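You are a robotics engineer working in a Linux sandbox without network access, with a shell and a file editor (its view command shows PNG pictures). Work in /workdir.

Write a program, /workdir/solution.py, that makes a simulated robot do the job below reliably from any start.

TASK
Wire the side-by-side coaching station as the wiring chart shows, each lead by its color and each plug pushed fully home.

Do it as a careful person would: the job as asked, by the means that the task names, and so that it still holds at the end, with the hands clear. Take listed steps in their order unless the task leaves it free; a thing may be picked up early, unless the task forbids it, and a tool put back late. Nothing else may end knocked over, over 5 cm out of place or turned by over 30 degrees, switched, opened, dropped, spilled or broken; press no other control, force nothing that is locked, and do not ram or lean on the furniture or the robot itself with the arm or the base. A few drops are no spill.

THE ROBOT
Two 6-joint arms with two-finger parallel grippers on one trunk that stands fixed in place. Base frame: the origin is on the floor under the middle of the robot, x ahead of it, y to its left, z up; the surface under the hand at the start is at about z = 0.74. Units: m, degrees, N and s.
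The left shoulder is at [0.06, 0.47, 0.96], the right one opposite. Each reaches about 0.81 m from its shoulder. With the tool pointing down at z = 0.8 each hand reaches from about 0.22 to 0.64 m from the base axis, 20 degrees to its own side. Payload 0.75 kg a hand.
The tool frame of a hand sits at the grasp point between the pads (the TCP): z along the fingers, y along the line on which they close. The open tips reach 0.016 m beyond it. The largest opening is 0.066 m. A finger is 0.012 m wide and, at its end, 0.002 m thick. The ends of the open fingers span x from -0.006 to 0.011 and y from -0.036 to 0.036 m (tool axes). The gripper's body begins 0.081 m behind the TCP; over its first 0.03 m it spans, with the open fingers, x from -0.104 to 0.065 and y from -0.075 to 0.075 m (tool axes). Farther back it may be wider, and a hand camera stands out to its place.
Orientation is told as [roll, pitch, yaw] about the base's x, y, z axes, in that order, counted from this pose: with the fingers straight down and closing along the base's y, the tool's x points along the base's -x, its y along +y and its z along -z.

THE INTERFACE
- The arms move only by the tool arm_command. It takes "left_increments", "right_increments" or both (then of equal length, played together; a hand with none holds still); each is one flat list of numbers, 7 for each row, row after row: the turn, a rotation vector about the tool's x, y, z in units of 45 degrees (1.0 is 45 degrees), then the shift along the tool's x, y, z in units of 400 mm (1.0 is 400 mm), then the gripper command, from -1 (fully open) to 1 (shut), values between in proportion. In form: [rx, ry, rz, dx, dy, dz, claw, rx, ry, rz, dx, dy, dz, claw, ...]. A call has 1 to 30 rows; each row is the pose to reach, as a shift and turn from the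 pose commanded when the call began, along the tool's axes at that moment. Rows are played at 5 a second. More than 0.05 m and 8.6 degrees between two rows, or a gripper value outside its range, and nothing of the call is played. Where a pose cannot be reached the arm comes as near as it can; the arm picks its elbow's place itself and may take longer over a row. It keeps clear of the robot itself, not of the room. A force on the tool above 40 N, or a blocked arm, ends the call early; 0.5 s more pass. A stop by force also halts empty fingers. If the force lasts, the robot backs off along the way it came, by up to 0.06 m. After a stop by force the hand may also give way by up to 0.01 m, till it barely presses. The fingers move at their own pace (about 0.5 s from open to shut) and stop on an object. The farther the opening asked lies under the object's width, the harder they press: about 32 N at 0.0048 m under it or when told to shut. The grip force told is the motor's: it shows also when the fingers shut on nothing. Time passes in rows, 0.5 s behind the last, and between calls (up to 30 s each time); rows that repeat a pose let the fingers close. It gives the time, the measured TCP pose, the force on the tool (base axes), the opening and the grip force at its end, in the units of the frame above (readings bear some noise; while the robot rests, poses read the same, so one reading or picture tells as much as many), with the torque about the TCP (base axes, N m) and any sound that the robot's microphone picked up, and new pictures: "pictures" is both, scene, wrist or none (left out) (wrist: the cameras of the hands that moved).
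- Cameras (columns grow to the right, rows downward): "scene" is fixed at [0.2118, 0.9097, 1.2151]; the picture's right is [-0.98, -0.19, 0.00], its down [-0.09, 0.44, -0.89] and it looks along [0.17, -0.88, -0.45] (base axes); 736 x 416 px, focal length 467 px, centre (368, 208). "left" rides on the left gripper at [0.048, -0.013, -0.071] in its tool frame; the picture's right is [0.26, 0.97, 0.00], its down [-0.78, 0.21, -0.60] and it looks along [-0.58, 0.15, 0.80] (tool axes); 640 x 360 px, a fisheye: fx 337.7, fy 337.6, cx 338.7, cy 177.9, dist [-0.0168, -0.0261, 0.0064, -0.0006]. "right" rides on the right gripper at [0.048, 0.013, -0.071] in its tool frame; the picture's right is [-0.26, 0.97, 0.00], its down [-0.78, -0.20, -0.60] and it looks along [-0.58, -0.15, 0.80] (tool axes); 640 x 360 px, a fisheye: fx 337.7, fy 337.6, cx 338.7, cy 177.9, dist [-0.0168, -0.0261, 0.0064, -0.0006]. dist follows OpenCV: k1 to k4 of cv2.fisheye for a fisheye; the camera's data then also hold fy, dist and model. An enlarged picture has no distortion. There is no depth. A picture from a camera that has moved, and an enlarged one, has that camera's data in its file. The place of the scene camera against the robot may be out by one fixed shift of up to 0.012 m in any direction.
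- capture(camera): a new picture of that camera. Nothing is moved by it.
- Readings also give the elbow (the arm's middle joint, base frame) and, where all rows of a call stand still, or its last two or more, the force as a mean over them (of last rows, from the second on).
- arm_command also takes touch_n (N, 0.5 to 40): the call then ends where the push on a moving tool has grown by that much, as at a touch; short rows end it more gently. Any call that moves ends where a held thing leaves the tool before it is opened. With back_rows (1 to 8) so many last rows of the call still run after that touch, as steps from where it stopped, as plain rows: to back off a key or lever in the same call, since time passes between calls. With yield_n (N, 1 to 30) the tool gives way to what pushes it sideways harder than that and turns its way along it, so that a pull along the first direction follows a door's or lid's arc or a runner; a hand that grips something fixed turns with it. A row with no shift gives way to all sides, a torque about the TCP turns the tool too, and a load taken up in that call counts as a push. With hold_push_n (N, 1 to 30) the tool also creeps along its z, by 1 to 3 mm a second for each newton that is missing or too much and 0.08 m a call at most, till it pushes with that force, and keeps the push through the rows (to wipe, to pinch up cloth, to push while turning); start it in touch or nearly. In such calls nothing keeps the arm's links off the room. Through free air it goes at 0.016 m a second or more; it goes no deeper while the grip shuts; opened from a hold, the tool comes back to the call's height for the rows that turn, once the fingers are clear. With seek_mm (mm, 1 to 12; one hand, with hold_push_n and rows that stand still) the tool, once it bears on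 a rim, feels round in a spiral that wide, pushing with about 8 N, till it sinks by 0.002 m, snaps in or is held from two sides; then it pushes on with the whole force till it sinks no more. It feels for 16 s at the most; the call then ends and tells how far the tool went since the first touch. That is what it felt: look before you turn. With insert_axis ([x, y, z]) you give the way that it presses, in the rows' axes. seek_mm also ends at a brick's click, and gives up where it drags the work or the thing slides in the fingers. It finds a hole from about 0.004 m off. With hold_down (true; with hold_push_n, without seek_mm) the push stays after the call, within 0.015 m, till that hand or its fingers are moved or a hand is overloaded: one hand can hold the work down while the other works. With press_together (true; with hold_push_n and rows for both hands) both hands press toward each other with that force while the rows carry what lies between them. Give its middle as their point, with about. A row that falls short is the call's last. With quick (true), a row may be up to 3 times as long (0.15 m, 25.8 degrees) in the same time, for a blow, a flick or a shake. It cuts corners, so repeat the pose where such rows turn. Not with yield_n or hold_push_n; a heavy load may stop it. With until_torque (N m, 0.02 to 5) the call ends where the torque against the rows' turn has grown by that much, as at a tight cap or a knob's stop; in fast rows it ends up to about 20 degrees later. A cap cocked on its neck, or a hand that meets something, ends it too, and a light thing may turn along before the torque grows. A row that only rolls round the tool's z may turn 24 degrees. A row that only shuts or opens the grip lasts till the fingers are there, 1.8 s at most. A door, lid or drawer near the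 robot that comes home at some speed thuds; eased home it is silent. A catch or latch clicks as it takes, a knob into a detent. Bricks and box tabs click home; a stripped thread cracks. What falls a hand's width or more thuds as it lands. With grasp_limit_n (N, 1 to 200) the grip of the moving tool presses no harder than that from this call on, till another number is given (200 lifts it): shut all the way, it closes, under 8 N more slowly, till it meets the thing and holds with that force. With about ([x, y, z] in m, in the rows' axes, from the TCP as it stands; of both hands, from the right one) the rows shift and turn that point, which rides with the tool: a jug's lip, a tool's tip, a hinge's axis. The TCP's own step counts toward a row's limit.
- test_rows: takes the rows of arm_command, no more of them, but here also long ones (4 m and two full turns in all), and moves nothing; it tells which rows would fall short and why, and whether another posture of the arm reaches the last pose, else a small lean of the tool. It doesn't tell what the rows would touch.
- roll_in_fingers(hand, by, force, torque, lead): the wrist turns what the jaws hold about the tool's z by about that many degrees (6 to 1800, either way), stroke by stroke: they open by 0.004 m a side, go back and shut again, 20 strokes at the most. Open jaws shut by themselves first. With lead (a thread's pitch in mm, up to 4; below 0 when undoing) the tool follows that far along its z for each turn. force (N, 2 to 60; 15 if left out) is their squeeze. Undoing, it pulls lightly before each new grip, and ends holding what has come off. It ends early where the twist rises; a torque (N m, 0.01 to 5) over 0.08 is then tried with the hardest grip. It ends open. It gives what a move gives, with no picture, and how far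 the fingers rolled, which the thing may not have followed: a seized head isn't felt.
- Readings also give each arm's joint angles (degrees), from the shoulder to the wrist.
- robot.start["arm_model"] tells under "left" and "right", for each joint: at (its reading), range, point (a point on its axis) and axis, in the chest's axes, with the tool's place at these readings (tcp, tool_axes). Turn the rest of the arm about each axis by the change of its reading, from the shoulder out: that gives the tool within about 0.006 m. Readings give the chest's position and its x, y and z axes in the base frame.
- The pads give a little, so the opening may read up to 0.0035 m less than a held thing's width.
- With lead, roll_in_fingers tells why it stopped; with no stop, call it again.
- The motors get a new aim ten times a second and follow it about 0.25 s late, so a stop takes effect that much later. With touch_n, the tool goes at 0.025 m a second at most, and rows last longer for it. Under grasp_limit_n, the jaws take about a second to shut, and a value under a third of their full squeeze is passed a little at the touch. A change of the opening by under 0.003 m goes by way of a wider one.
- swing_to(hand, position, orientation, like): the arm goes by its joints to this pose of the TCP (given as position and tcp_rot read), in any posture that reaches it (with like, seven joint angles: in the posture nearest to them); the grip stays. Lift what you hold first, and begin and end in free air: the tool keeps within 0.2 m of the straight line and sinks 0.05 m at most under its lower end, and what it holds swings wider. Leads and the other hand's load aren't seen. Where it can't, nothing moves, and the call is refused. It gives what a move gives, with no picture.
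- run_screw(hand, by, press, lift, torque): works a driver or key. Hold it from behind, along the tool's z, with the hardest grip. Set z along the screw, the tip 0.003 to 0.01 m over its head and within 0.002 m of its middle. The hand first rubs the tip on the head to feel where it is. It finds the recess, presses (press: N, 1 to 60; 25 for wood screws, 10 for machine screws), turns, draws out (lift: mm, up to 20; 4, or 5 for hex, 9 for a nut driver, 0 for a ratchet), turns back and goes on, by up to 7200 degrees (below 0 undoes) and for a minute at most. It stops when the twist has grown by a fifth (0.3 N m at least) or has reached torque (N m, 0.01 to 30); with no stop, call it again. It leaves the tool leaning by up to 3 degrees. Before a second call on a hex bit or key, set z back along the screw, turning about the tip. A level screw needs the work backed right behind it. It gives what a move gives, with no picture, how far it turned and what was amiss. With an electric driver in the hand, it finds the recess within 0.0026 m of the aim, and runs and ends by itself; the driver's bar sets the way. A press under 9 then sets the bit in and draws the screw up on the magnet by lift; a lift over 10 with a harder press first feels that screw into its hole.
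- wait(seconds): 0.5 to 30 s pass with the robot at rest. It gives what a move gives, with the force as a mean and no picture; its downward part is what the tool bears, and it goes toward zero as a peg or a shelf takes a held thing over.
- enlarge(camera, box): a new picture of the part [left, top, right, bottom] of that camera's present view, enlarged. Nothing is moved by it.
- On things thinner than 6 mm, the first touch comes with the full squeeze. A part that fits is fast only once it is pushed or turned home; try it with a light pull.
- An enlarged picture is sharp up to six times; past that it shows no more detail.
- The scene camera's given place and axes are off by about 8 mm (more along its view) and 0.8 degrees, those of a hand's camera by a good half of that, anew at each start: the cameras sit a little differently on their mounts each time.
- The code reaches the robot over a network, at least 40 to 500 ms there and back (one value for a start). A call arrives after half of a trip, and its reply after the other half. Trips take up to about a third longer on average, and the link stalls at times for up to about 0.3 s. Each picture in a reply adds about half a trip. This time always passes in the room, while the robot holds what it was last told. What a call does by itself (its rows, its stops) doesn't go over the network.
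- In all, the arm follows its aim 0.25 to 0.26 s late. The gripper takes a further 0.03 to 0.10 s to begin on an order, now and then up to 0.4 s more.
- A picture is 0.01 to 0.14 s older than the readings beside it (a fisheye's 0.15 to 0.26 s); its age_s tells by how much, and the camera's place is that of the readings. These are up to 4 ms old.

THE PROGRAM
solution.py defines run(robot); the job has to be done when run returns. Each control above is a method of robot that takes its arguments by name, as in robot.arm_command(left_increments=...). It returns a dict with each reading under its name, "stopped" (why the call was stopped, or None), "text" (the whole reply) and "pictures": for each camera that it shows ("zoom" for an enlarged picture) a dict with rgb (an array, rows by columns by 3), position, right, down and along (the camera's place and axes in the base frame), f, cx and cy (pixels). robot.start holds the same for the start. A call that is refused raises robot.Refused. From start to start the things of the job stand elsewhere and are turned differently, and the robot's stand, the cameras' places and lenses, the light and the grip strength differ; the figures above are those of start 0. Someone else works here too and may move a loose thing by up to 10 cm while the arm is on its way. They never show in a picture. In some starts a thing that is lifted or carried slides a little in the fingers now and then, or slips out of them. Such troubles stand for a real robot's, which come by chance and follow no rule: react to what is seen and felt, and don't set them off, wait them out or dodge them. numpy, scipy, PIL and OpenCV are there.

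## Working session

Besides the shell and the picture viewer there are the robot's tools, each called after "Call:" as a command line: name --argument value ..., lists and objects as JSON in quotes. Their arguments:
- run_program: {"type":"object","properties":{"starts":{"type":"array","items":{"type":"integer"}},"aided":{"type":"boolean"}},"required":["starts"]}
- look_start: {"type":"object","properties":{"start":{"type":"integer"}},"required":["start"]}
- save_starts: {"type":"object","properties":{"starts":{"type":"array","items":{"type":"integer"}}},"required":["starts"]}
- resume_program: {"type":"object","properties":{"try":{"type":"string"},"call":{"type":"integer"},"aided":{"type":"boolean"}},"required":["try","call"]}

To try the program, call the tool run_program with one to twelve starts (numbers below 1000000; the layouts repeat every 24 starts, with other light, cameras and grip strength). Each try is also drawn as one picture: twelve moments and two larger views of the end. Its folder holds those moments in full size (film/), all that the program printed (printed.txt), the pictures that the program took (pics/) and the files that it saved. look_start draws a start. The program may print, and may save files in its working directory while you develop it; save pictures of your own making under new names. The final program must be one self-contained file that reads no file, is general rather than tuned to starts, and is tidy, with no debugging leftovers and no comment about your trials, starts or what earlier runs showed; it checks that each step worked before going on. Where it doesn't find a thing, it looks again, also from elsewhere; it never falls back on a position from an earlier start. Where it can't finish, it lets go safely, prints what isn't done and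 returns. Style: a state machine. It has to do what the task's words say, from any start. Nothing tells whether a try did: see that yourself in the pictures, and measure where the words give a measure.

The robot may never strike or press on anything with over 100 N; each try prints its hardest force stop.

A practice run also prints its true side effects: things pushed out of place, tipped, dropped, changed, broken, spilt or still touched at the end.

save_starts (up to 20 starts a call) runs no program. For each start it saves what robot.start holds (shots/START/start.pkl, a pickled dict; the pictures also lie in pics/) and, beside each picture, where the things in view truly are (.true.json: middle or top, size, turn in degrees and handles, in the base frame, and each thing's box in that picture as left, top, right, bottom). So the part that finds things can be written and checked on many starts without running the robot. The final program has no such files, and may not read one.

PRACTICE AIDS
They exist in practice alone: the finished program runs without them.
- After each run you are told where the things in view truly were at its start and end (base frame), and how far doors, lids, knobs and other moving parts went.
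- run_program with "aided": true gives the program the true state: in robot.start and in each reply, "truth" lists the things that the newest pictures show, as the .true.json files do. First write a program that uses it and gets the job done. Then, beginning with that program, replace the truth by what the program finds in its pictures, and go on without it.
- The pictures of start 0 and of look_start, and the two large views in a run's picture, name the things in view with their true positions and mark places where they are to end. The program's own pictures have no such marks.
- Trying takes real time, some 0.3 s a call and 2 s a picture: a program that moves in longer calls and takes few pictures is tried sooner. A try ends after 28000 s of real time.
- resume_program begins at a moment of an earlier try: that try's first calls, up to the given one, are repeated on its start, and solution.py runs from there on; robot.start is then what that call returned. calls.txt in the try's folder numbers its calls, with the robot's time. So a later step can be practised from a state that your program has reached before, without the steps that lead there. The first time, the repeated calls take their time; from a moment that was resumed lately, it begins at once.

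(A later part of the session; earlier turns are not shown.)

Call:
run_program --starts '[92,93,94,95,97,100,104,107,109,112,113,114]'

```text
start 92: the program ran to its end; ended at 595 s after 328 calls; force stops 0; side effects: none; picture: runs/023_start92/film.png
truly, at the start (base frame, m): green lead middle [0.287, 0.212, 0.743]; green plug middle [0.283, 0.347, 0.746], turned -8.0 degrees; green plug middle [0.33, 0.34, 0.746], turned -8.0 degrees; black lead middle [0.266, -0.03, 0.742]; black plug middle [0.312, 0.097, 0.746], turned -30.0 degrees; black plug middle [0.353, 0.072, 0.746], turned -30.0 degrees; white lead middle [0.282, -0.327, 0.742]; white plug middle [0.303, -0.196, 0.745], turned -19.0 degrees; white plug middle [0.348, -0.212, 0.745], turned -19.0 degrees; yellow lead middle [0.458, 0.339, 0.743]; yellow plug middle [0.504, 0.466, 0.746], turned -30.0 degrees; red lead middle [0.422, -0.157, 0.743]; red plug middle [0.453, -0.034, 0.746], turned -11.0 degrees; red plug middle [0.5, -0.043, 0.746], turned -11.0 degrees; blue lead middle [0.425, -0.37, 0.743]; blue plug middle [0.419, -0.235, 0.746], turned -8.0 degrees
truly, at the end (base frame, m): green lead middle [0.393, 0.263, 0.753]; green plug middle [0.519, 0.355, 0.768], turned -90.0 degrees; green plug middle [0.519, 0.175, 0.768], turned -90.0 degrees; black lead middle [0.398, -0.004, 0.755]; black plug middle [0.518, 0.055, 0.768], turned -90.0 degrees; black plug middle [0.519, -0.035, 0.768], turned -90.0 degrees; white lead middle [0.434, -0.346, 0.753]; white plug middle [0.517, -0.241, 0.768], turned -90.0 degrees; white plug middle [0.517, -0.315, 0.768], turned -90.0 degrees; yellow lead middle [0.389, 0.199, 0.752]; red lead middle [0.414, -0.053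, 0.752]; red plug middle [0.519, 0.095, 0.768], turned -90.0 degrees; red plug middle [0.519, -0.199, 0.768], turned -90.0 degrees; blue lead middle [0.403, -0.231, 0.751]; blue plug middle [0.518, -0.105, 0.768], turned -90.0 degrees; blue plug middle [0.518, -0.355, 0.768], turned -90.0 degrees
All plugs are home.

start 93: the program ran to its end; ended at 770 s after 366 calls; force stops 1, the hardest at 40 N; side effects: none; picture: runs/023_start93/film.png
truly, at the start (base frame, m): green lead middle [0.257, 0.301, 0.743]; green plug middle [0.184, 0.415, 0.746], turned 22.0 degrees; green plug middle [0.228, 0.433, 0.746], turned 22.0 degrees; black lead middle [0.32, -0.031, 0.743]; black plug middle [0.223, 0.061, 0.746], turned 36.0 degrees; black plug middle [0.262, 0.09, 0.746], turned 36.0 degrees; white lead middle [0.251, -0.332, 0.742]; white plug middle [0.206, -0.207, 0.745], turned 9.0 degrees; white plug middle [0.253, -0.199, 0.745], turned 9.0 degrees; yellow lead middle [0.397, 0.363, 0.743]; yellow plug middle [0.362, 0.492, 0.746], turned 8.0 degrees; yellow plug middle [0.409, 0.499, 0.746], turned 8.0 degrees; red lead middle [0.384, -0.05, 0.744]; red plug middle [0.337, 0.073, 0.746], turned 15.0 degrees; red plug middle [0.383, 0.086, 0.746], turned 15.0 degrees; blue lead middle [0.32, -0.304, 0.743]
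truly, at the end (base frame, m): green lead middle [0.3, 0.306, 0.761]; green plug middle [0.419, 0.405, 0.768], turned -90.0 degrees; green plug middle [0.419, 0.225, 0.768], turned -90.0 degrees; black lead middle [0.287, 0.055, 0.753]; black plug middle [0.417, 0.104, 0.767], turned -87.0 degrees; black plug middle [0.418, 0.014, 0.768], turned -89.0 degrees; white lead middle [0.292, -0.252, 0.751]; white plug middle [0.416, -0.191, 0.767], turned -90.0 degrees; white plug middle [0.416, -0.265, 0.768], turned -90.0 degrees; yellow lead middle [0.293, 0.232, 0.765]; yellow plug middle [0.419, 0.31, 0.768], turned -90.0 degrees; yellow plug middle [0.419, 0.185, 0.768], turned -90.0 degrees; red lead middle [0.368, -0.003, 0.759]; red plug middle [0.419, 0.145, 0.768], turned -90.0 degrees; red plug middle [0.419, -0.149, 0.768], turned -90.0 degrees; blue lead middle [0.303, -0.181, 0.752]
All plugs are home.

start 94: the program ran to its end; ended at 682 s after 321 calls; force stops 0; side effects: none; picture: runs/023_start94/film.png
truly, at the start (base frame, m): green lead middle [0.433, 0.318, 0.743]; green plug middle [0.441, 0.463, 0.746], turned -14.0 degrees; green plug middle [0.48, 0.429, 0.746], turned 0.0 degrees; black lead middle [0.388, -0.132, 0.758]; black plug middle [0.421, -0.043, 0.746], turned 3.0 degrees; black plug middle [0.469, -0.041, 0.746], turned 3.0 degrees; white lead middle [0.331, -0.309, 0.742]; white plug middle [0.309, -0.178, 0.745], turned -1.0 degrees; white plug middle [0.357, -0.179, 0.745], turned -1.0 degrees; yellow lead middle [0.468, 0.217, 0.744]; yellow plug middle [0.436, 0.349, 0.746], turned 2.0 degrees; yellow plug middle [0.487, 0.35, 0.746], turned 2.0 degrees; red lead middle [0.436, -0.03,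 0.743]; red plug middle [0.457, 0.066, 0.746], turned 22.0 degrees; red plug middle [0.502, 0.084, 0.746], turned 22.0 degrees; blue lead middle [0.455, -0.365, 0.743]
truly, at the end (base frame, m): green lead middle [0.393, 0.263, 0.753]; green plug middle [0.519, 0.355, 0.768], turned -90.0 degrees; green plug middle [0.519, 0.175, 0.768], turned -90.0 degrees; black lead middle [0.395, 0.023, 0.762]; black plug middle [0.519, 0.054, 0.768], turned -90.0 degrees; black plug middle [0.518, -0.035, 0.768], turned -90.0 degrees; white lead middle [0.387, -0.283, 0.753]; white plug middle [0.516, -0.241, 0.768], turned -90.0 degrees; white plug middle [0.516, -0.315, 0.768], turned -90.0 degrees; yellow lead middle [0.389, 0.197, 0.752]; yellow plug middle [0.519, 0.26, 0.768], turned -90.0 degrees; yellow plug middle [0.519, 0.135, 0.768], turned -90.0 degrees; red lead middle [0.418, -0.038, 0.756]; red plug middle [0.519, 0.095, 0.768], turned -90.0 degrees; red plug middle [0.519, -0.199, 0.768], turned -90.0 degrees; blue lead middle [0.403, -0.231, 0.753]
All plugs are home.

start 95: the program ran to its end; ended at 872 s after 466 calls; force stops 1, the hardest at 40 N; side effects: none; picture: runs/023_start95/film.png
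truly, at the start (base frame, m): green lead middle [0.29, 0.166, 0.743]; green plug middle [0.302, 0.3, 0.746], turned -15.0 degrees; green plug middle [0.348, 0.288, 0.746], turned -15.0 degrees; black lead middle [0.338, -0.213, 0.751]; black plug middle [0.317, -0.129, 0.746], turned 28.0 degrees; black plug middle [0.36, -0.106, 0.746], turned 28.0 degrees; white lead middle [0.288, -0.415, 0.742]; white plug middle [0.304, -0.283, 0.745], turned -17.0 degrees; white plug middle [0.35, -0.297, 0.745], turned -17.0 degrees; yellow lead middle [0.475, 0.129, 0.743]; yellow plug middle [0.398, 0.238, 0.746], turned 29.0 degrees; yellow plug middle [0.44, 0.261, 0.746], turned 29.0 degrees; red lead middle [0.417, -0.175, 0.743]; red plug middle [0.404, -0.041, 0.746], turned -5.0 degrees; red plug middle [0.452, -0.045, 0.746], turned -5.0 degrees; blue lead middle [0.454, -0.466, 0.743]
truly, at the end (base frame, m): green lead middle [0.454, 0.136, 0.754]; green plug middle [0.519, 0.255, 0.768], turned -90.0 degrees; green plug middle [0.519, 0.075, 0.768], turned -90.0 degrees; black lead middle [0.418, -0.126, 0.756]; black plug middle [0.518, -0.046, 0.768], turned -88.0 degrees; black plug middle [0.518, -0.135, 0.768], turned -90.0 degrees; white lead middle [0.404, -0.412, 0.753]; white plug middle [0.516, -0.341, 0.768], turned -90.0 degrees; white plug middle [0.516, -0.415, 0.768], turned -90.0 degrees; yellow lead middle [0.409, 0.057, 0.752]; yellow plug middle [0.519, 0.16, 0.768], turned -90.0 degrees; yellow plug middle [0.519, 0.035, 0.768], turned -91.0 degrees; red lead middle [0.416, -0.148, 0.756]; red plug middle [0.519, -0.005, 0.768], turned -90.0 degrees; red plug middle [0.519, -0.299, 0.768], turned -90.0 degrees; blue lead middle [0.406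, -0.34, 0.753]
All plugs are home.

start 97: the program ran to its end; ended at 609 s after 297 calls; force stops 0; side effects: none; picture: runs/023_start97/film.png
truly, at the start (base frame, m): green lead middle [0.385, 0.365, 0.743]; green plug middle [0.425, 0.493, 0.746], turned -27.0 degrees; green plug middle [0.467, 0.471, 0.746], turned -27.0 degrees; black lead middle [0.297, -0.13, 0.741]; black plug middle [0.34, -0.003, 0.746], turned -29.0 degrees; black plug middle [0.382, -0.026, 0.746], turned -29.0 degrees; white lead middle [0.325, -0.328, 0.742]; white plug middle [0.355, -0.199, 0.745], turned -24.0 degrees; white plug middle [0.399, -0.218, 0.745], turned -24.0 degrees; yellow lead middle [0.502, 0.234, 0.743]; yellow plug middle [0.478, 0.367, 0.746], turned 0.0 degrees; yellow plug middle [0.526, 0.368, 0.746], turned 0.0 degrees; red lead middle [0.416, -0.039, 0.743]; red plug middle [0.446, 0.093, 0.746], turned -23.0 degrees; red plug middle [0.49, 0.074, 0.746], turned -23.0 degrees; blue lead middle [0.513, -0.352, 0.743]
truly, at the end (base frame, m): green lead middle [0.443, 0.264, 0.752]; green plug middle [0.569, 0.355, 0.768], turned -90.0 degrees; green plug middle [0.569, 0.175, 0.768], turned -90.0 degrees; black lead middle [0.438, 0.014, 0.753]; black plug middle [0.568, 0.055, 0.768], turned -90.0 degrees; black plug middle [0.568, -0.035, 0.768], turned -90.0 degrees; white lead middle [0.438, -0.286, 0.752]; white plug middle [0.566, -0.241, 0.768], turned -90.0 degrees; white plug middle [0.566, -0.315, 0.768], turned -90.0 degrees; yellow lead middle [0.465, 0.149, 0.751]; yellow plug middle [0.569, 0.26, 0.768], turned -90.0 degrees; yellow plug middle [0.569, 0.135, 0.768], turned -90.0 degrees; red lead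 middle [0.461, -0.053, 0.753]; red plug middle [0.569, 0.095, 0.768], turned -90.0 degrees; red plug middle [0.569, -0.199, 0.768], turned -90.0 degrees; blue lead middle [0.453, -0.229, 0.753]
All plugs are home.

start 100: the program ran to its end; ended at 693 s after 337 calls; force stops 0; side effects: none; picture: runs/023_start100/film.png
truly, at the start (base frame, m): green lead middle [0.523, 0.217, 0.743]; green plug middle [0.479, 0.345, 0.746], turned 9.0 degrees; green plug middle [0.526, 0.352, 0.746], turned 9.0 degrees; black lead middle [0.423, -0.032, 0.744]; black plug middle [0.376, 0.102, 0.746], turned 14.0 degrees; black plug middle [0.426, 0.094, 0.746], turned 15.0 degrees; white lead middle [0.34, -0.275, 0.742]; white plug middle [0.341, -0.142, 0.745], turned -6.0 degrees; white plug middle [0.367, -0.15, 0.745], turned -3.0 degrees; yellow lead middle [0.549, 0.408, 0.766]; yellow plug middle [0.475, 0.509, 0.746], turned 34.0 degrees; yellow plug middle [0.515, 0.536, 0.746], turned 34.0 degrees; red lead middle [0.491, -0.069, 0.743]; red plug middle [0.502, 0.055, 0.746], turned -20.0 degrees; red plug middle [0.546, 0.064, 0.746], turned -14.0 degrees; blue lead middle [0.455, -0.222, 0.743]
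truly, at the end (base frame, m): green lead middle [0.443, 0.363, 0.753]; green plug middle [0.569, 0.454, 0.768], turned -89.0 degrees; green plug middle [0.569, 0.275, 0.768], turned -90.0 degrees; black lead middle [0.438, 0.105, 0.753]; black plug middle [0.569, 0.154, 0.768], turned -90.0 degrees; black plug middle [0.568, 0.065, 0.768], turned -90.0 degrees; white lead middle [0.437, -0.183, 0.754]; white plug middle [0.566, -0.141, 0.768], turned -90.0 degrees; white plug middle [0.566, -0.215, 0.768], turned -90.0 degrees; yellow lead middle [0.54, 0.33, 0.761]; yellow plug middle [0.569, 0.36, 0.768], turned 90.0 degrees; yellow plug middle [0.569, 0.235, 0.768], turned -90.0 degrees; red lead middle [0.462, 0.052, 0.754]; red plug middle [0.569, 0.195, 0.768], turned -89.0 degrees; blue lead middle [0.452, -0.132, 0.751]; blue plug middle [0.568, -0.006, 0.768], turned -88.0 degrees
All plugs are home.

start 104: the program ran to its end; ended at 554 s after 300 calls; force stops 0; side effects: none; picture: runs/023_start104/film.png
truly, at the start (base frame, m): green lead middle [0.26, 0.237, 0.743]; green plug middle [0.296, 0.367, 0.746], turned -25.0 degrees; green plug middle [0.339, 0.346, 0.746], turned -25.0 degrees; black lead middle [0.273, -0.243, 0.743]; black plug middle [0.254, -0.109, 0.746], turned -2.0 degrees; black plug middle [0.302, -0.111, 0.746], turned -2.0 degrees; white lead middle [0.244, -0.495, 0.742]; white plug middle [0.255, -0.362, 0.745], turned -15.0 degrees; white plug middle [0.301, -0.375, 0.745], turned -15.0 degrees; yellow lead middle [0.448, 0.206, 0.743]; yellow plug middle [0.423, 0.337, 0.746], turned 4.0 degrees; yellow plug middle [0.471, 0.341, 0.746], turned 4.0 degrees; red lead middle [0.339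, -0.146, 0.743]; red plug middle [0.344, -0.008, 0.746], turned -20.0 degrees; red plug middle [0.389, -0.025, 0.746], turned -20.0 degrees; blue lead middle [0.339, -0.404, 0.743]
truly, at the end (base frame, m): green lead middle [0.343, 0.163, 0.753]; green plug middle [0.469, 0.255, 0.768], turned -90.0 degrees; green plug middle [0.469, 0.075, 0.768], turned -90.0 degrees; black lead middle [0.338, -0.093, 0.753]; black plug middle [0.468, -0.045, 0.768], turned -90.0 degrees; black plug middle [0.468, -0.135, 0.768], turned -90.0 degrees; white lead middle [0.337, -0.38, 0.753]; white plug middle [0.466, -0.341, 0.768], turned -90.0 degrees; white plug middle [0.466, -0.415, 0.768], turned -90.0 degrees; yellow lead middle [0.339, 0.099, 0.752]; yellow plug middle [0.469, 0.16, 0.768], turned -90.0 degrees; yellow plug middle [0.469, 0.035, 0.768], turned -90.0 degrees; red lead middle [0.364, -0.165, 0.751]; red plug middle [0.469, -0.006, 0.768], turned -89.0 degrees; red plug middle [0.469, -0.299, 0.768], turned -90.0 degrees; blue lead middle [0.362, -0.349, 0.754]
All plugs are home.

start 107: the program ran to its end; ended at 721 s after 360 calls; force stops 0; side effects: none; picture: runs/023_start107/film.png
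truly, at the start (base frame, m): green lead middle [0.347, 0.085, 0.744]; green plug middle [0.317, 0.217, 0.746], turned 3.0 degrees; green plug middle [0.365, 0.218, 0.746], turned 4.0 degrees; black lead middle [0.288, -0.097, 0.743]; black plug middle [0.239, 0.028, 0.746], turned 11.0 degrees; black plug middle [0.286, 0.038, 0.746], turned 11.0 degrees; white lead middle [0.264, -0.378, 0.742]; white plug middle [0.239, -0.248, 0.745], turned 1.0 degrees; white plug middle [0.287, -0.248, 0.745], turned 1.0 degrees; yellow lead middle [0.366, 0.18, 0.743]; yellow plug middle [0.321, 0.306, 0.746], turned 9.0 degrees; yellow plug middle [0.368, 0.315, 0.746], turned 10.0 degrees; red lead middle [0.381, -0.201, 0.743]; red plug middle [0.372, -0.09, 0.746], turned 25.0 degrees; red plug middle [0.415, -0.07, 0.746], turned 25.0 degrees; blue lead middle [0.358, -0.426, 0.743]
truly, at the end (base frame, m): green lead middle [0.348, 0.202, 0.753]; green plug middle [0.469, 0.305, 0.768], turned -90.0 degrees; green plug middle [0.469, 0.125, 0.768], turned -90.0 degrees; black lead middle [0.358, -0.07, 0.755]; black plug middle [0.468, 0.004, 0.768], turned -89.0 degrees; black plug middle [0.468, -0.085, 0.768], turned -90.0 degrees; white lead middle [0.359, -0.373, 0.754]; white plug middle [0.466, -0.291, 0.768], turned -90.0 degrees; white plug middle [0.466, -0.365, 0.768], turned -90.0 degrees; yellow lead middle [0.358, 0.163, 0.755]; yellow plug middle [0.469, 0.21, 0.768], turned -90.0 degrees; yellow plug middle [0.469, 0.085, 0.768], turned -90.0 degrees; red lead middle [0.376, -0.103, 0.757]; red plug middle [0.469, 0.044, 0.768], turned -89.0 degrees; red plug middle [0.469, -0.249, 0.768], turned -90.0 degrees; blue lead middle [0.353, -0.279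, 0.751]
All plugs are home.

start 109: the program ran to its end; ended at 710 s after 347 calls; force stops 1, the hardest at 40 N; side effects: none; picture: runs/023_start109/film.png
truly, at the start (base frame, m): green lead middle [0.367, 0.258, 0.743]; green plug middle [0.362, 0.39, 0.746], turned -8.0 degrees; green plug middle [0.409, 0.383, 0.746], turned -8.0 degrees; black lead middle [0.427, -0.261, 0.743]; black plug middle [0.375, -0.135, 0.747], turned 9.0 degrees; black plug middle [0.424, -0.128, 0.746], turned 14.0 degrees; white lead middle [0.304, -0.449, 0.742]; white plug middle [0.264, -0.322, 0.745], turned 7.0 degrees; white plug middle [0.312, -0.316, 0.745], turned 7.0 degrees; yellow lead middle [0.29, 0.041, 0.743]; yellow plug middle [0.28, 0.175, 0.746], turned -6.0 degrees; yellow plug middle [0.328, 0.17, 0.746], turned -6.0 degrees; red lead middle [0.36, -0.179, 0.743]; red plug middle [0.356, -0.044, 0.746], turned -7.0 degrees; red plug middle [0.403, -0.052, 0.746], turned -5.0 degrees; blue lead middle [0.438, -0.461, 0.743]
truly, at the end (base frame, m): green lead middle [0.343, 0.162, 0.753]; green plug middle [0.469, 0.255, 0.768], turned -90.0 degrees; green plug middle [0.469, 0.075, 0.768], turned -90.0 degrees; black lead middle [0.34, -0.106, 0.751]; black plug middle [0.468, -0.045, 0.768], turned -90.0 degrees; black plug middle [0.468, -0.135, 0.768], turned -90.0 degrees; white lead middle [0.338, -0.386, 0.753]; white plug middle [0.467, -0.341, 0.768], turned -90.0 degrees; white plug middle [0.467, -0.415, 0.768], turned -90.0 degrees; yellow lead middle [0.339, 0.094, 0.754]; yellow plug middle [0.469, 0.16, 0.768], turned -90.0 degrees; yellow plug middle [0.469, 0.035, 0.768], turned -90.0 degrees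; red lead middle [0.369, -0.149, 0.755]; red plug middle [0.469, -0.005, 0.768], turned -90.0 degrees; red plug middle [0.469, -0.299, 0.768], turned -90.0 degrees; blue lead middle [0.353, -0.326, 0.752]
All plugs are home.

start 112: the program ran to its end; ended at 677 s after 303 calls; force stops 0; side effects: none; picture: runs/023_start112/film.png
truly, at the start (base frame, m): green lead middle [0.336, 0.252, 0.743]; green plug middle [0.244, 0.352, 0.746], turned 33.0 degrees; green plug middle [0.285, 0.377, 0.746], turned 33.0 degrees; black lead middle [0.302, -0.144, 0.743]; black plug middle [0.273, -0.012, 0.746], turned 2.0 degrees; black plug middle [0.321, -0.01, 0.746], turned 2.0 degrees; white lead middle [0.409, -0.506, 0.742]; white plug middle [0.376, -0.378, 0.745], turned 4.0 degrees; white plug middle [0.424, -0.374, 0.745], turned 4.0 degrees; yellow lead middle [0.397, 0.178, 0.744]; yellow plug middle [0.379, 0.31, 0.746], turned 0.0 degrees; yellow plug middle [0.426, 0.311, 0.746], turned -3.0 degrees; red lead middle [0.443, -0.173, 0.76]; red plug middle [0.386, -0.083, 0.746], turned 36.0 degrees; red plug middle [0.426, -0.054, 0.746], turned 36.0 degrees; blue lead middle [0.416, -0.369, 0.746]
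truly, at the end (base frame, m): green lead middle [0.346, 0.213, 0.751]; green plug middle [0.469, 0.305, 0.768], turned -90.0 degrees; green plug middle [0.469, 0.125, 0.768], turned -90.0 degrees; black lead middle [0.337, -0.041, 0.754]; black plug middle [0.468, 0.004, 0.769], turned -88.0 degrees; black plug middle [0.468, -0.085, 0.768], turned -90.0 degrees; white lead middle [0.338, -0.329, 0.751]; white plug middle [0.466, -0.291, 0.768], turned -90.0 degrees; white plug middle [0.466, -0.365, 0.768], turned -90.0 degrees; yellow lead middle [0.34, 0.138, 0.751]; yellow plug middle [0.469, 0.21, 0.768], turned -90.0 degrees; yellow plug middle [0.469, 0.085, 0.768], turned -90.0 degrees; red lead middle [0.398, -0.11, 0.758]; red plug middle [0.468, 0.044, 0.768], turned -89.0 degrees; red plug middle [0.469, -0.249, 0.768], turned -90.0 degrees; blue lead middle [0.351, -0.281, 0.755]
All plugs are home.

start 113: the program ran to its end; ended at 721 s after 384 calls; force stops 0; side effects: none; picture: runs/023_start113/film.png
truly, at the start (base frame, m): green lead middle [0.438, 0.203, 0.743]; green plug middle [0.346, 0.302, 0.746], turned 33.0 degrees; green plug middle [0.386, 0.328, 0.746], turned 33.0 degrees; black lead middle [0.36, -0.059, 0.758]; black plug middle [0.371, 0.008, 0.746], turned 7.0 degrees; black plug middle [0.419, 0.013, 0.746], turned 7.0 degrees; white lead middle [0.324, -0.256, 0.742]; white plug middle [0.336, -0.124, 0.745], turned -16.0 degrees; white plug middle [0.382, -0.137, 0.745], turned -16.0 degrees; yellow lead middle [0.511, 0.383, 0.743]; yellow plug middle [0.559, 0.504, 0.746], turned -24.0 degrees; red lead middle [0.449, -0.061, 0.743]; red plug middle [0.484, 0.071, 0.746], turned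 -30.0 degrees; red plug middle [0.526, 0.047, 0.746], turned -30.0 degrees; blue lead middle [0.459, -0.348, 0.743]; blue plug middle [0.484, -0.216, 0.746], turned -21.0 degrees
truly, at the end (base frame, m): green lead middle [0.443, 0.313, 0.752]; green plug middle [0.569, 0.405, 0.768], turned -90.0 degrees; green plug middle [0.569, 0.225, 0.768], turned -90.0 degrees; black lead middle [0.536, 0.075, 0.767]; black plug middle [0.568, 0.105, 0.768], turned -91.0 degrees; black plug middle [0.568, 0.014, 0.768], turned -88.0 degrees; white lead middle [0.437, -0.233, 0.753]; white plug middle [0.566, -0.191, 0.768], turned -90.0 degrees; white plug middle [0.566, -0.265, 0.768], turned -90.0 degrees; yellow lead middle [0.454, 0.244, 0.751]; yellow plug middle [0.568, 0.185, 0.768], turned -90.0 degrees; yellow plug middle [0.569, 0.31, 0.768], turned -90.0 degrees; red lead middle [0.467, -0.001, 0.754]; red plug middle [0.569, 0.145, 0.768], turned -90.0 degrees; red plug middle [0.569, -0.149, 0.768], turned -91.0 degrees; blue lead middle [0.453, -0.18, 0.751]
All plugs are home.

start 114: the program ran to its end; ended at 683 s after 379 calls; force stops 2, the hardest at 40 N; side effects: none; picture: runs/023_start114/film.png
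truly, at the start (base frame, m): green lead middle [0.329, 0.341, 0.743]; green plug middle [0.364, 0.471, 0.746], turned -25.0 degrees; green plug middle [0.407, 0.451, 0.746], turned -25.0 degrees; black lead middle [0.361, -0.051, 0.743]; black plug middle [0.294, 0.066, 0.746], turned 20.0 degrees; black plug middle [0.339, 0.082, 0.746], turned 20.0 degrees; white lead middle [0.292, -0.379, 0.742]; white plug middle [0.309, -0.248, 0.745], turned -18.0 degrees; white plug middle [0.355, -0.263, 0.745], turned -18.0 degrees; yellow lead middle [0.37, 0.215, 0.743]; yellow plug middle [0.411, 0.344, 0.746], turned -28.0 degrees; yellow plug middle [0.453, 0.321, 0.746], turned -28.0 degrees; red lead middle [0.469, -0.064, 0.743]; red plug middle [0.39, 0.045, 0.746], turned 25.0 degrees; red plug middle [0.433, 0.066, 0.746], turned 25.0 degrees; blue lead middle [0.453, -0.348, 0.743]
truly, at the end (base frame, m): green lead middle [0.393, 0.263, 0.753]; green plug middle [0.519, 0.355, 0.768], turned -90.0 degrees; green plug middle [0.519, 0.175, 0.768], turned -90.0 degrees; black lead middle [0.388, 0.007, 0.753]; black plug middle [0.519, 0.055, 0.768], turned -90.0 degrees; black plug middle [0.519, -0.035, 0.768], turned -90.0 degrees; white lead middle [0.391, -0.253, 0.754]; white plug middle [0.516, -0.241, 0.768], turned -90.0 degrees; white plug middle [0.516, -0.315, 0.768], turned -90.0 degrees; yellow lead middle [0.389, 0.195, 0.752]; yellow plug middle [0.519, 0.26, 0.768], turned -90.0 degrees; yellow plug middle [0.519, 0.135, 0.768], turned -90.0 degrees; red lead middle [0.468, -0.05, 0.758]; red plug middle [0.519, 0.095, 0.768], turned -90.0 degrees; red plug middle [0.519, -0.199, 0.768], turned -90.0 degrees; blue lead middle [0.403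, -0.232, 0.753]
All plugs are home.
```

```bash
cd /workdir; for s in 92 93 94 95 97 100 104 107 109 112 113 114; do echo "-- $s"; grep -E "haul|pop|!!|40 N|pull_out" runs/023_start$s/log.txt | cut -c1-200 | uniq -f1 -c; done
```

```text
-- 92
-- 93
      1  357.7   #169 r [-164.7   46.3   19.2] F [-0.8 -0.5  0.2] gap 17.1  stopped in row 1 (right hand): the force on the tool passed its limit at 40 N (the readings are from after the stop); the commanded 
      1  489.4 !! a plug cannot be gripped where it lies
      1  497.4 !! it does not lie as it seemed to
      2  497.4 !! a plug cannot be gripped where it lies
      1  640.9 == haul green None 0.5
      1  645.0 hauled [ 32.37  98.73 126.03] Tow(end=array([-178.43,  239.27,    2.  ]), length=275.0, least=-10)
      1  712.7 !! the plug is not fully home
-- 94
-- 95
      1  274.5   #149 r [-181.6 -188.    19.1] F [-1.5 -0.1 -1.3] gap 25.6  stopped in row 1 (right hand): the force on the tool passed its limit at 40 N (the readings are from after the stop); the commanded 
      1  310.0 !! the plug does not go in as it is held
      2  323.3 !! a plug cannot be gripped where it lies
      2  626.5 !! it is not where it was seen
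      1  711.9 !! a plug cannot be gripped where it lies
      2  777.7 !! the plug is not fully home
-- 97
      1  247.8 !! it does not lie as it seemed to
-- 100
      1  474.8 !! it does not lie as it seemed to
-- 104
-- 107
      2  369.8 !! it is not where it was seen
      1  472.0 !! a finger came down on something
      1  555.0 !! it is not where it was seen
-- 109
      1  415.6 !! it is not where it was seen
      1  579.3   #276 r [-180.6 -208.6   18.1] F [-3.5 -2.8 11.3] gap 16.5  stopped in row 1 (right hand): the force on the tool passed its limit at 40 N (the readings are from after the stop); the commanded 
      1  632.6 !! a step was cut short (stopped in row 16 (right hand): the held thing left the tool; the commanded pose is now the measured one)
-- 112
      1  454.1 !! it does not lie as it seemed to
-- 113
      1  447.3 !! it is not where it was seen
      1  570.3 !! a finger came down on something
-- 114
      1  456.6 !! a finger came down on something
      1  516.1   #279 r [-174.7 -257.7   24.6] F [-2.  -1.6  8.4] gap 18.2  stopped in row 1 (right hand): the force on the tool passed its limit at 40 N (the readings are from after the stop); the commanded 
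      1  516.1 !! a step was cut short (stopped in row 1 (right hand): the force on the tool passed its limit at 40 N (the readings are from after the stop); the commanded pose is now the measured one)
      1  532.6   #290 r [-168.8 -249.3   26.7] F [-1.3 -0.7  8.5] gap 0.0  stopped in row 1 (right hand): the force on the tool passed its limit at 40 N (the readings are from after the stop); the commanded p
      1  533.6 !! the fingers shut on nothing
```

```bash
cd /workdir; cat src/60_arm.py; cat dev/lg.sh
```

```text
OPEN = 66.0
JOINT_LAG = np.radians([0.15, 0.5, 0.42, 0.1, 0.2, 0.15])  # how far a joint comes to rest behind its command
LAG_PER_TORQUE = np.radians([0, 0.085, 0, 0, 0, 0])
PLATE = np.array([(-500, -900, 0), (186, 900, 840)])  # the robot's own plate, in the base frame
MOVED = np.radians([0.15, 0.2, 0.25, 0.3, 0.3, 0.3])  # a joint that turned more than this has broken free
WOUND_UP = np.array([13, 7, 6])  # how far a push that runs to its end leaves the left arm's command from the tool


class Interrupted(Exception):
    """A move ended early or could not be made."""


@lru_cache(maxsize=None)
def hand_points(opening):
    """Points all over the hand, in the tool's axes."""
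    pieces = HAND + [part.points for part in fingers(opening, FINGER, KNUCKLE, CARRIAGE)]
    share = np.linspace(0, 1, 7)[:, None, None, None]
    return np.unique(np.vstack([(share * p[:, None] + (1 - share) * p).reshape(-1, 3) for p in pieces]).round(1), axis=0)


def fisheye_pixels(picture, rays):
    intrinsics = np.array([[picture["f"], 0, picture["cx"]], [0, picture["fy"], picture["cy"]], [0, 0, 1]])
    flat = (rays[:, :2] / np.maximum(rays[:, 2:], 1e-3))[None]
    return cv2.fisheye.distortPoints(flat, intrinsics, np.array(picture["dist"], float))[0]


class Arm:
    """One arm with its gripper and camera. Poses are the tool's true ones in the station's frame."""

    def __init__(self, robot, name, station):
        self.robot, self.name, self.side = robot, name, 1 if name == "left" else -1
        chest = Pose(turn(rotvec(np.array(robot.start["chest axes"]).T)), 1000 * np.array(robot.start["chest position"]))
        self.linkage = Linkage(robot.start["arm_model"][name], chest)
        self.lens = robot.start["pictures"][name]
        self.read(robot.start)
        self.aim, self.aim_doubt, self.opening = self.reading, 4.0, OPEN
        self.told_mount = self.reading.inv @ camera_pose(self.lens)
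        self.calibration = Calibration(self.linkage, station.inv, self.told_mount)

    def read(self, reply):
        turned = Rotation.from_euler("xyz", reply[self.name + "_tcp_rot"], degrees=True).as_matrix()
        self.reading = Pose(turned @ TOOL_DOWN, 1000 * np.array(reply[self.name + "_position"]))
        told = np.radians(reply[self.name + "_joint angles"])[self.linkage.used]
        self.q = self.linkage.inverse(self.reading, told)[0]
        self.gap = 1000 * reply[self.name + "_finger_gap"]
        self.force = np.array(reply[self.name + "_force"])
        self.reply = reply

    @property
    def pose(self):
        return self.calibration.tool(self.q)

    @property
    def thickness(self):
        """The width of what the fingers hold, allowing for the pads' give."""
        return self.gap + 1.2

    @property
    def mount(self):
        return self.calibration.mount

    def lag(self, q):
        return JOINT_LAG + LAG_PER_TORQUE * abs(self.linkage.weight_torques(q))

    def posture(self, pose):
        """The joint readings for a pose, with the elbow up and the wrist bent down, or None out of reach."""
        local = self.calibration.base.inv @ pose
        x, y, _ = local(-200 * Z) - self.linkage.points[1]
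        waist = -self.side * np.arctan2(y, x)
        twist = waist + self.side * np.arctan2(-local.R[0, 1], local.R[1, 1])
        q, miss = self.calibration.joints(pose, np.array([waist, 0.4, 1.5, 0, 1.2, twist]))
        q = wrap(q)
        within = np.all((q > self.linkage.limits[:, 0]) & (q < self.linkage.limits[:, 1]))
        return q if miss < 1 and within and q[4] > 0 else None

    def strain(self, pose):
        """How awkward the posture for a pose is: 0 at ease, infinite where it should not be taken."""
        hand = (self.calibration.base.inv @ pose)(hand_points(30))
        q = self.posture(pose) if np.linalg.norm(hand - np.clip(hand, *PLATE), axis=1).min() > 5 else None
        if q is None:
            return np.inf
        shoulder, (elbow, forearm, wrist, twist) = q[1] / DEG, abs(q[2:]) / DEG
        shares = np.array([ramp(shoulder, 61, 68.5), ramp(elbow, 60, 32), ramp(elbow, 135, 160), ramp(forearm, 30, 90),
                           ramp(wrist, 32, 11), ramp(wrist, 105, 120), ramp(twist, 155, 169)])
        return np.sum(shares ** 2) if shares.max() < 1 else np.inf

    def rows(self, aims):
        rows = [np.r_[self.aim.step_to(aim) / spread(45, 400), 1 - 2 * min(self.opening / OPEN, 1)] for aim in aims]
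        return {self.name + "_increments": np.ravel(rows).tolist()}

    def can_reach(self, pose):
        """Asks the robot itself whether it gets from here to a pose nearby."""
        aim = self.linkage.forward(self.calibration.joints(pose, self.q)[0])[0]
        return "fall short" not in self.robot.test_rows(**self.rows([aim]))["text"]

    def play(self, aims, **options):
        """Commands a row for each aim, a pose as the readings give it. Returns why it was stopped, if it was."""
        for first in range(0, len(aims), 30):
            batch = aims[first:first + 30]
            self.read(self.robot.arm_command(**self.rows(batch), **options))
            line, self.aim = [self.aim] + batch, batch[-1]
            if "on the row's line" in self.reply["text"]:
                passed = [a.moved(a.step_to(b) * k) for a, b in zip(line, batch) for k in np.linspace(0, 1, 20)]
                self.aim, self.aim_doubt = min(passed, key=lambda aim: np.linalg.norm(aim.p - self.reading.p)), 2.0
            elif "now the measured" in self.reply["text"] or np.any(abs(self.aim.step_to(self.reading)) > spread(12, 70)):
                self.aim, self.aim_doubt = self.reading, 4.0
            trace(self, options)  #DEV
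            if self.reply["stopped"]:
                return self.reply["stopped"]
        return None

    def follow_aim(self, before):
        """After a free move, corrects the belief of where the command lies by how far each joint trails it."""
        command, moved, lag = self.linkage.inverse(self.aim, self.q)[0], self.q - before, self.lag(self.q)
        trail = command - self.q
        usual = np.where(abs(moved) > MOVED, np.sign(moved) * lag, np.clip(trail, -1.2 * lag, 1.2 * lag))
        gain = 1.0 if abs(usual - trail).max() > 2 * DEG else self.aim_doubt / (self.aim_doubt + 1)
        self.aim, self.aim_doubt = self.linkage.forward(command + gain * (usual - trail))[0], gain + 0.6

    def way(self, start, end, pace):
        """The aims between two postures: the tool goes straight and turns as the joints would turn it."""
        first, last = self.linkage.forward(start)[0], self.linkage.forward(end)[0]
        count = 1
        while True:
            shares = np.arange(1, count + 1) / count
            aims = [Pose(self.linkage.forward(start + k * (end - start))[0].R, first.p + k * (last.p - first.p)) for k in shares]
            steps = np.array([a.step_to(b) for a, b in zip([first] + aims, aims)]) / spread(8.2, 47)
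            excess = np.linalg.norm(steps.reshape(-1, 3), axis=1).max() / pace
            if excess <= 1:
                return aims
            count = int(count * excess) + 1

    def go(self, *poses, pace=1.0, rest=0, free=True):
        """Moves through poses, commanding each joint beyond its goal by the lag that it will keep."""
        goal, (command, beyond_reach) = self.q, self.linkage.inverse(self.aim, self.q)
        back = self.aim.step_to(self.linkage.forward(command)[0])
        aims = [self.aim.moved(back / 2), self.aim.moved(back)] if beyond_reach > 1 else []
        for pose in poses:
            before, goal, start = goal, self.posture(pose), command
            if goal is None:
                raise Interrupted("out of reach")
            command = goal + self.lag(goal) * np.clip((goal - before) / (0.06 * DEG), -1, 1)
            aims += self.way(start, command, pace)
        stopped = self.play(aims + aims[-1:] * rest)
        if stopped:
            raise Interrupted(stopped)
        if free:
            self.follow_aim(before)
        note("      go", (goal - self.q) / DEG, self.pose.p - pose.p)  #DEV

    def fly(self, pose, height=120, pace=1.0):
        """Moves to a pose by a way on which the whole hand keeps this high above the table."""
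        def raised(low):
            return low.shifted(max(height - low(hand_points(OPEN))[:, 2].min(), 0) * Z)

        if np.all(abs(self.pose.step_to(pose)) < spread(12, 25)):
            return self.go(pose, pace=0.5, rest=1)
        ends = [raised(end) for end in (self.pose, pose) if raised(end).p[2] > end.p[2] + 5]
        return self.go(*[end for end in ends if self.posture(end) is not None], pose, pace=pace, rest=2)

    def park(self):
        self.fly(self.calibration.base @ Pose(tool_axes(0, 0), (310, self.side * 470, TABLE_HEIGHT + 220)))

    def grip(self, opening):
        """Moves the fingers, and again if a stop halted them."""
        self.opening = opening
        if self.play([self.aim] * 2):
            self.play([self.aim.shifted(0.5 * Z)] * 2)

    def shift(self, *shifts):
        """Shifts the command through these offsets, as far as the arm can follow."""
        corners = np.vstack([np.zeros(3), *shifts]) @ self.calibration.base.R
        self.play([self.aim.shifted(offset) for a, b in zip(corners, corners[1:])
                   for offset in np.linspace(a, b, 2 + int(np.linalg.norm(b - a) / 18))[1:]])

    def push(self, force, seek):
        """Pushes toward the devices, feeling for a hole, and eases off again. Tells whether something snapped in."""
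        stopped = self.play([self.aim] * 6, hold_push_n=force, seek_mm=seek, insert_axis=self.pose.R[0].tolist())
        snapped = "snap" in self.reply["text"].partition("heard:")[2].split("\n")[0]
        if not stopped:
            if "now the measured" not in self.reply["text"]:
                self.aim, self.aim_doubt = self.reading.shifted(WOUND_UP * (1, self.side, 1)), 4.0
            self.play([self.reading])
        for _ in range(3):
            if self.force[0] < -8:
                self.shift(self.force[0] / 4 * X)
        return snapped

    def look(self, point, radius):
        """An enlarged view of what lies within `radius` of a point."""
        camera = self.pose @ self.mount
        corners = fisheye_pixels(self.lens, camera.inv(point) + radius * grid((-1, 1), (-1, 1), (0,)))
        size = np.array(self.lens["rgb"].shape[1::-1])
        box = np.r_[np.clip(corners.min(axis=0), 0, size - 60), np.clip(corners.max(axis=0), 60, size)]
        picture = self.robot.enlarge(camera=self.name, box=np.round(box).astype(int).tolist())["pictures"]["zoom"]
        view = View(picture, camera)
        view.hidden = view.cover([part.at(self.pose) for part in fingers(self.gap, FINGER, KNUCKLE)], 0.7)
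        view.built = view.cover(DEVICES, 2.0)
        keep(self, view, picture, self.reply.get("truth"))  #DEV
        return view

    def look_at_held(self, point, radius):
        """A view of what the fingers hold, of which only the one on the camera's side hides anything."""
        view = self.look(point, radius)
        near = [part.at(self.pose) for part in fingers(self.gap, FINGER, KNUCKLE) if self.side * part.points[0, 1] < 0]
        view.hidden, view.built = view.cover(near, 0.7), view.hidden
        return view

    def find_mount(self, views):
        """Finds the camera's true place on the hand from views of the open fingers, adding one with this background."""
        view = self.look(self.pose((0, 0, 5)), 62)
        view.pose, view.hidden, view.built = Pose(), 0 * view.hidden, view.hidden | view.built
        parts, sigma = [part.at(self.told_mount.inv) for part in fingers(self.gap, FINGER)], spread(0.4, (4, 4, 8))
        guesses = [Match(view, parts, Pose(p=depth * Z), (1, 3), 3).search(sigma, 2000)[0] for depth in (-7, 7)]
        view.maps.clear()
        views.append(view)
        fits = [fit_pose(views, parts, guess, Pose(), sigma, (2, 1, 0.5, 0.4), 2)
                for guess in guesses + [self.mount.inv @ self.told_mount]]
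        pose, _, found = max(fits, key=lambda fit: fit[2])
        self.calibration.mount = self.told_mount @ pose.inv
        self.calibration.solve()
        note("mount", self.name, self.mount.p, found)  #DEV
        return found > 0.7

    def learn_from(self, view, focus):
        """Corrects the view's pose against the devices, and the calibration with it. Tells whether it could."""
        doubt = self.calibration.doubt(self.q, focus)
        guess = view.pose  #DEV
        covariance = locate_view(view, focus, doubt)
        note("    learn", self.name, doubt / spread(1, 1), covariance is not None and Pose(p=focus).step_to(view.pose @ guess.inv @ Pose(p=focus)) / spread(1, 1))  #DEV
        if covariance is not None:
            self.calibration.learn(self.q, view.pose, focus, covariance)
            view.built = view.cover(DEVICES, 2.0)
        return covariance is not None

    def viewing(self, point, heading, dip, distance):
        """The tool's pose from which the camera sees a point just past the fingertips."""
        ray = unit(np.array([24.0, 0.0, 16.0]) - self.mount.p)
        R = tool_axes(0, np.arccos(-ray[0]) - dip)
        R = turn((heading - np.arctan2(*(R @ ray)[1::-1])) * Z) @ R
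        return Pose(R, point - R @ (self.mount.p + distance * ray))


#!/bin/bash
# lg.sh RUN t0 t1 [grep -v pattern]
awk -v a=$2 -v b=$3 '$1>=a && $1<=b' /workdir/runs/$1/log.txt | grep -v -E "${4:-zzzz}" | sed -E "s/ +/ /g; s/'insert_axis': \[[^]]*\],?//; s/ drift .*//; s/the commanded pose is now the measured one//; s/the (left|right) tool went since the first touch/went/" | awk '{ if ($2=="go") {$1="";$2=""; printf "%s", $0} else printf "\n%s", $0}' | cut -c1-240
```

```bash
cd /workdir; grep -n -E "== (insert|check|press|pull_out|inspect)|pushed|seated|hold_push" runs/023_start93/log.txt | sed -E "s/ +/ /g; s/'insert_axis': \[[^]]*\],?//" | cut -c1-260
```

```text
175: 114.0 == insert yellow splitter COACH 0
176: 118.4 #56 l [-10.9 145.4 41.4] F [-3.3 1.3 2.5] gap 10.6 {'hold_push_n': 19, 'seek_mm': 1.5, } the left tool went since the first touch: [0.0077, -0.0002, -0.0015] | heard: snap | stopped in row 6 (left hand): it sank and bears again, or is held from two 
177: 118.4 pose pushed [ 1.81 145.82 26.2 ] [ 1.16 2.08 -0.1 ]
242: 154.6 == insert yellow coach amplifier LINE 0
243: 161.0 #77 l [-12.5 270.8 39.2] F [-1.3 0.6 3. ] gap 10.6 {'hold_push_n': 19, 'seek_mm': 1.5, } the left tool went since the first touch: [0.0079, -0.0002, -0.0013] | heard: snap | stopped in row 6 (left hand): it sank and bears again, or is held from two 
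244: 161.0 pose pushed [ 1.78 271.14 26.37] [1.09 2.1 0.44]
310: 197.6 == insert blue hub VOICE 0
311: 202.0 #100 r [ -14.5 -343.8 38.4] F [-2.2 -0.2 6.8] gap 14.0 {'hold_push_n': 19, 'seek_mm': 1.5, } the right tool went since the first touch: [0.0066, 0.0002, -0.0008] | heard: snap | stopped in row 6 (right hand): it sank and bears again, or is held from
312: 202.0 pose pushed [ 1.08 -344.08 25.87] [-1.27 1.81 0.28]
373: 236.6 == insert blue console NET 0
374: 240.6 #119 r [-14.1 -93.6 41.5] F [-1.4 -0.9 5. ] gap 14.0 {'hold_push_n': 19, 'seek_mm': 1.5, } the right tool went since the first touch: [0.0085, 0.0002, 0.0003] | heard: snap | stopped in row 6 (right hand): it sank and bears again, or is held from tw
375: 240.6 pose pushed [ 1.04 -93.66 27.4 ] [-0.45 1.63 0.18]
435: 276.9 == insert red recorder INPUT 0
436: 289.8 #140 r [ -11.9 -188. 42.9] F [-2.7 -1.3 2.1] gap 10.6 {'hold_push_n': 19, 'seek_mm': 1.5, } the right tool went since the first touch: [0.0103, 0.0, -0.001] | heard: snap | stopped in row 6 (right hand): it sank and bears again, or is held from two 
437: 289.8 pose pushed [ 2.63 -187.72 26.11] [0.07 4.61 0.5 ]
499: 330.3 == insert red splitter RECORD 0
500: 336.3 #159 l [-12.5 105.3 39.5] F [-2. 1.1 -0.6] gap 10.6 {'hold_push_n': 19, 'seek_mm': 1.5, } the left tool went since the first touch: [0.0069, -0.0003, -0.0009] | heard: snap | stopped in row 6 (left hand): it sank and bears again, or is held from two
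501: 336.3 pose pushed [ 0.2 105.47 26.74] [0.68 2.72 0.56]
558: 372.7 == insert black console AUDIO 0
559: 377.3 #178 r [-15.7 -23.1 39.9] F [-2. -5. 0.7] gap 14.0 {'hold_push_n': 19, 'seek_mm': 1.5, } the right tool went since the first touch: [0.0095, 0.0, -0.0005] | heard: snap | stopped in row 6 (right hand): it sank and bears again, or is held from two si
560: 377.3 pose pushed [ 1.64 -23.42 26.07] [-0.93 2.64 0.37]
647: 439.6 == insert black splitter PHONE 0
648: 443.4 #210 l [-17.8 65.7 40.2] F [-3. 1.7 7.3] gap 14.0 {'hold_push_n': 19, 'seek_mm': 1.5, } the left tool went since the first touch: [0.0082, -0.0003, 0.0004] | heard: snap | stopped in row 6 (left hand): it sank and bears again, or is held from two si
649: 443.4 pose pushed [ 1.24 65.82 26.3 ] [ 0.33 1.27 -0.08]
704: 476.0 == insert white hub USB 0
705: 481.0 #228 r [ -12.2 -303.8 43.7] F [-3.3 -0.6 8. ] gap 15.1 {'hold_push_n': 19, 'seek_mm': 1.5, } the right tool went since the first touch: [0.0071, 0.0, -0.0005] | heard: snap | stopped in row 6 (right hand): it sank and bears again, or is held from tw
706: 481.0 pose pushed [ 0.64 -304.18 26.16] [-0.74 2.36 0.15]
830: 552.3 == insert white recorder USB 1.65
831: 562.1 #266 r [ -14.9 -229.6 39.5] F [-2.8 -1.1 7.1] gap 15.1 {'hold_push_n': 19, 'seek_mm': 1.5, } the right tool went since the first touch: [0.0075, -0.0003, -0.0003] | heard: snap | stopped in row 6 (right hand): it sank and bears again, or is held fro
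832: 562.1 pose pushed [ 0.95 -229.52 25.77] [-0.57 2.35 0.92]
901: 608.0 == insert green splitter TRAINEE 0
902: 613.3 #289 l [-13. 185.6 41.4] F [-2.3 2.2 6.4] gap 10.6 {'hold_push_n': 19, 'seek_mm': 1.5, } the left tool went since the first touch: [0.0067, -0.0003, -0.0005] | heard: snap | stopped in row 6 (left hand): it sank and bears again, or is held from two 
903: 613.3 pose pushed [ 0.1 185.75 27.16] [0.97 1.75 0.3 ]
1013: 685.3 == insert green trainee amplifier LINE 0.9
1014: 697.2 #325 l [-10.3 366.1 38.3] F [-2.1 -0.2 7.6] gap 10.6 {'hold_push_n': 19, 'seek_mm': 1.5, } the left tool went since the first touch: [0.0096, 0.0001, -0.0023] | heard: snap | stopped in row 6 (left hand): it sank and bears again, or is held from tw
1015: 697.2 pose pushed [ 3.29 366.33 25.03] [0.53 4.05 0.12]
1020: 700.2 == inspect green trainee amplifier LINE 0.9
1021: 700.2 == check green trainee amplifier LINE 0.9
1030: 705.2 == inspect green trainee amplifier LINE 0.9
1031: 705.2 == check green splitter TRAINEE 0.9
1041: 708.9 == inspect green splitter TRAINEE 0.9
1042: 708.9 == check green splitter PHONE 0.9
1051: 712.7 == press black splitter PHONE 1.0
1061: 740.3 #339 l [-35.5 64.2 33.3] F [-3.3 -5.8 2.5] gap 5.9 {'hold_push_n': 24, 'seek_mm': 4, } the left tool went since the first touch: [0.001, -0.0004, -0.0052]
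1065: 744.4 == check black splitter PHONE 1.0
1074: 749.4 == inspect black splitter PHONE 1.0
1075: 749.4 == check black console NET 1.0
1084: 752.6 == inspect black console NET 1.0
1085: 752.6 == check black recorder USB 1.0
1096: 761.8 == inspect black recorder USB 1.0
1097: 761.8 == check black hub VOICE 1.0
1106: 765.4 == inspect black hub VOICE 1.0
```

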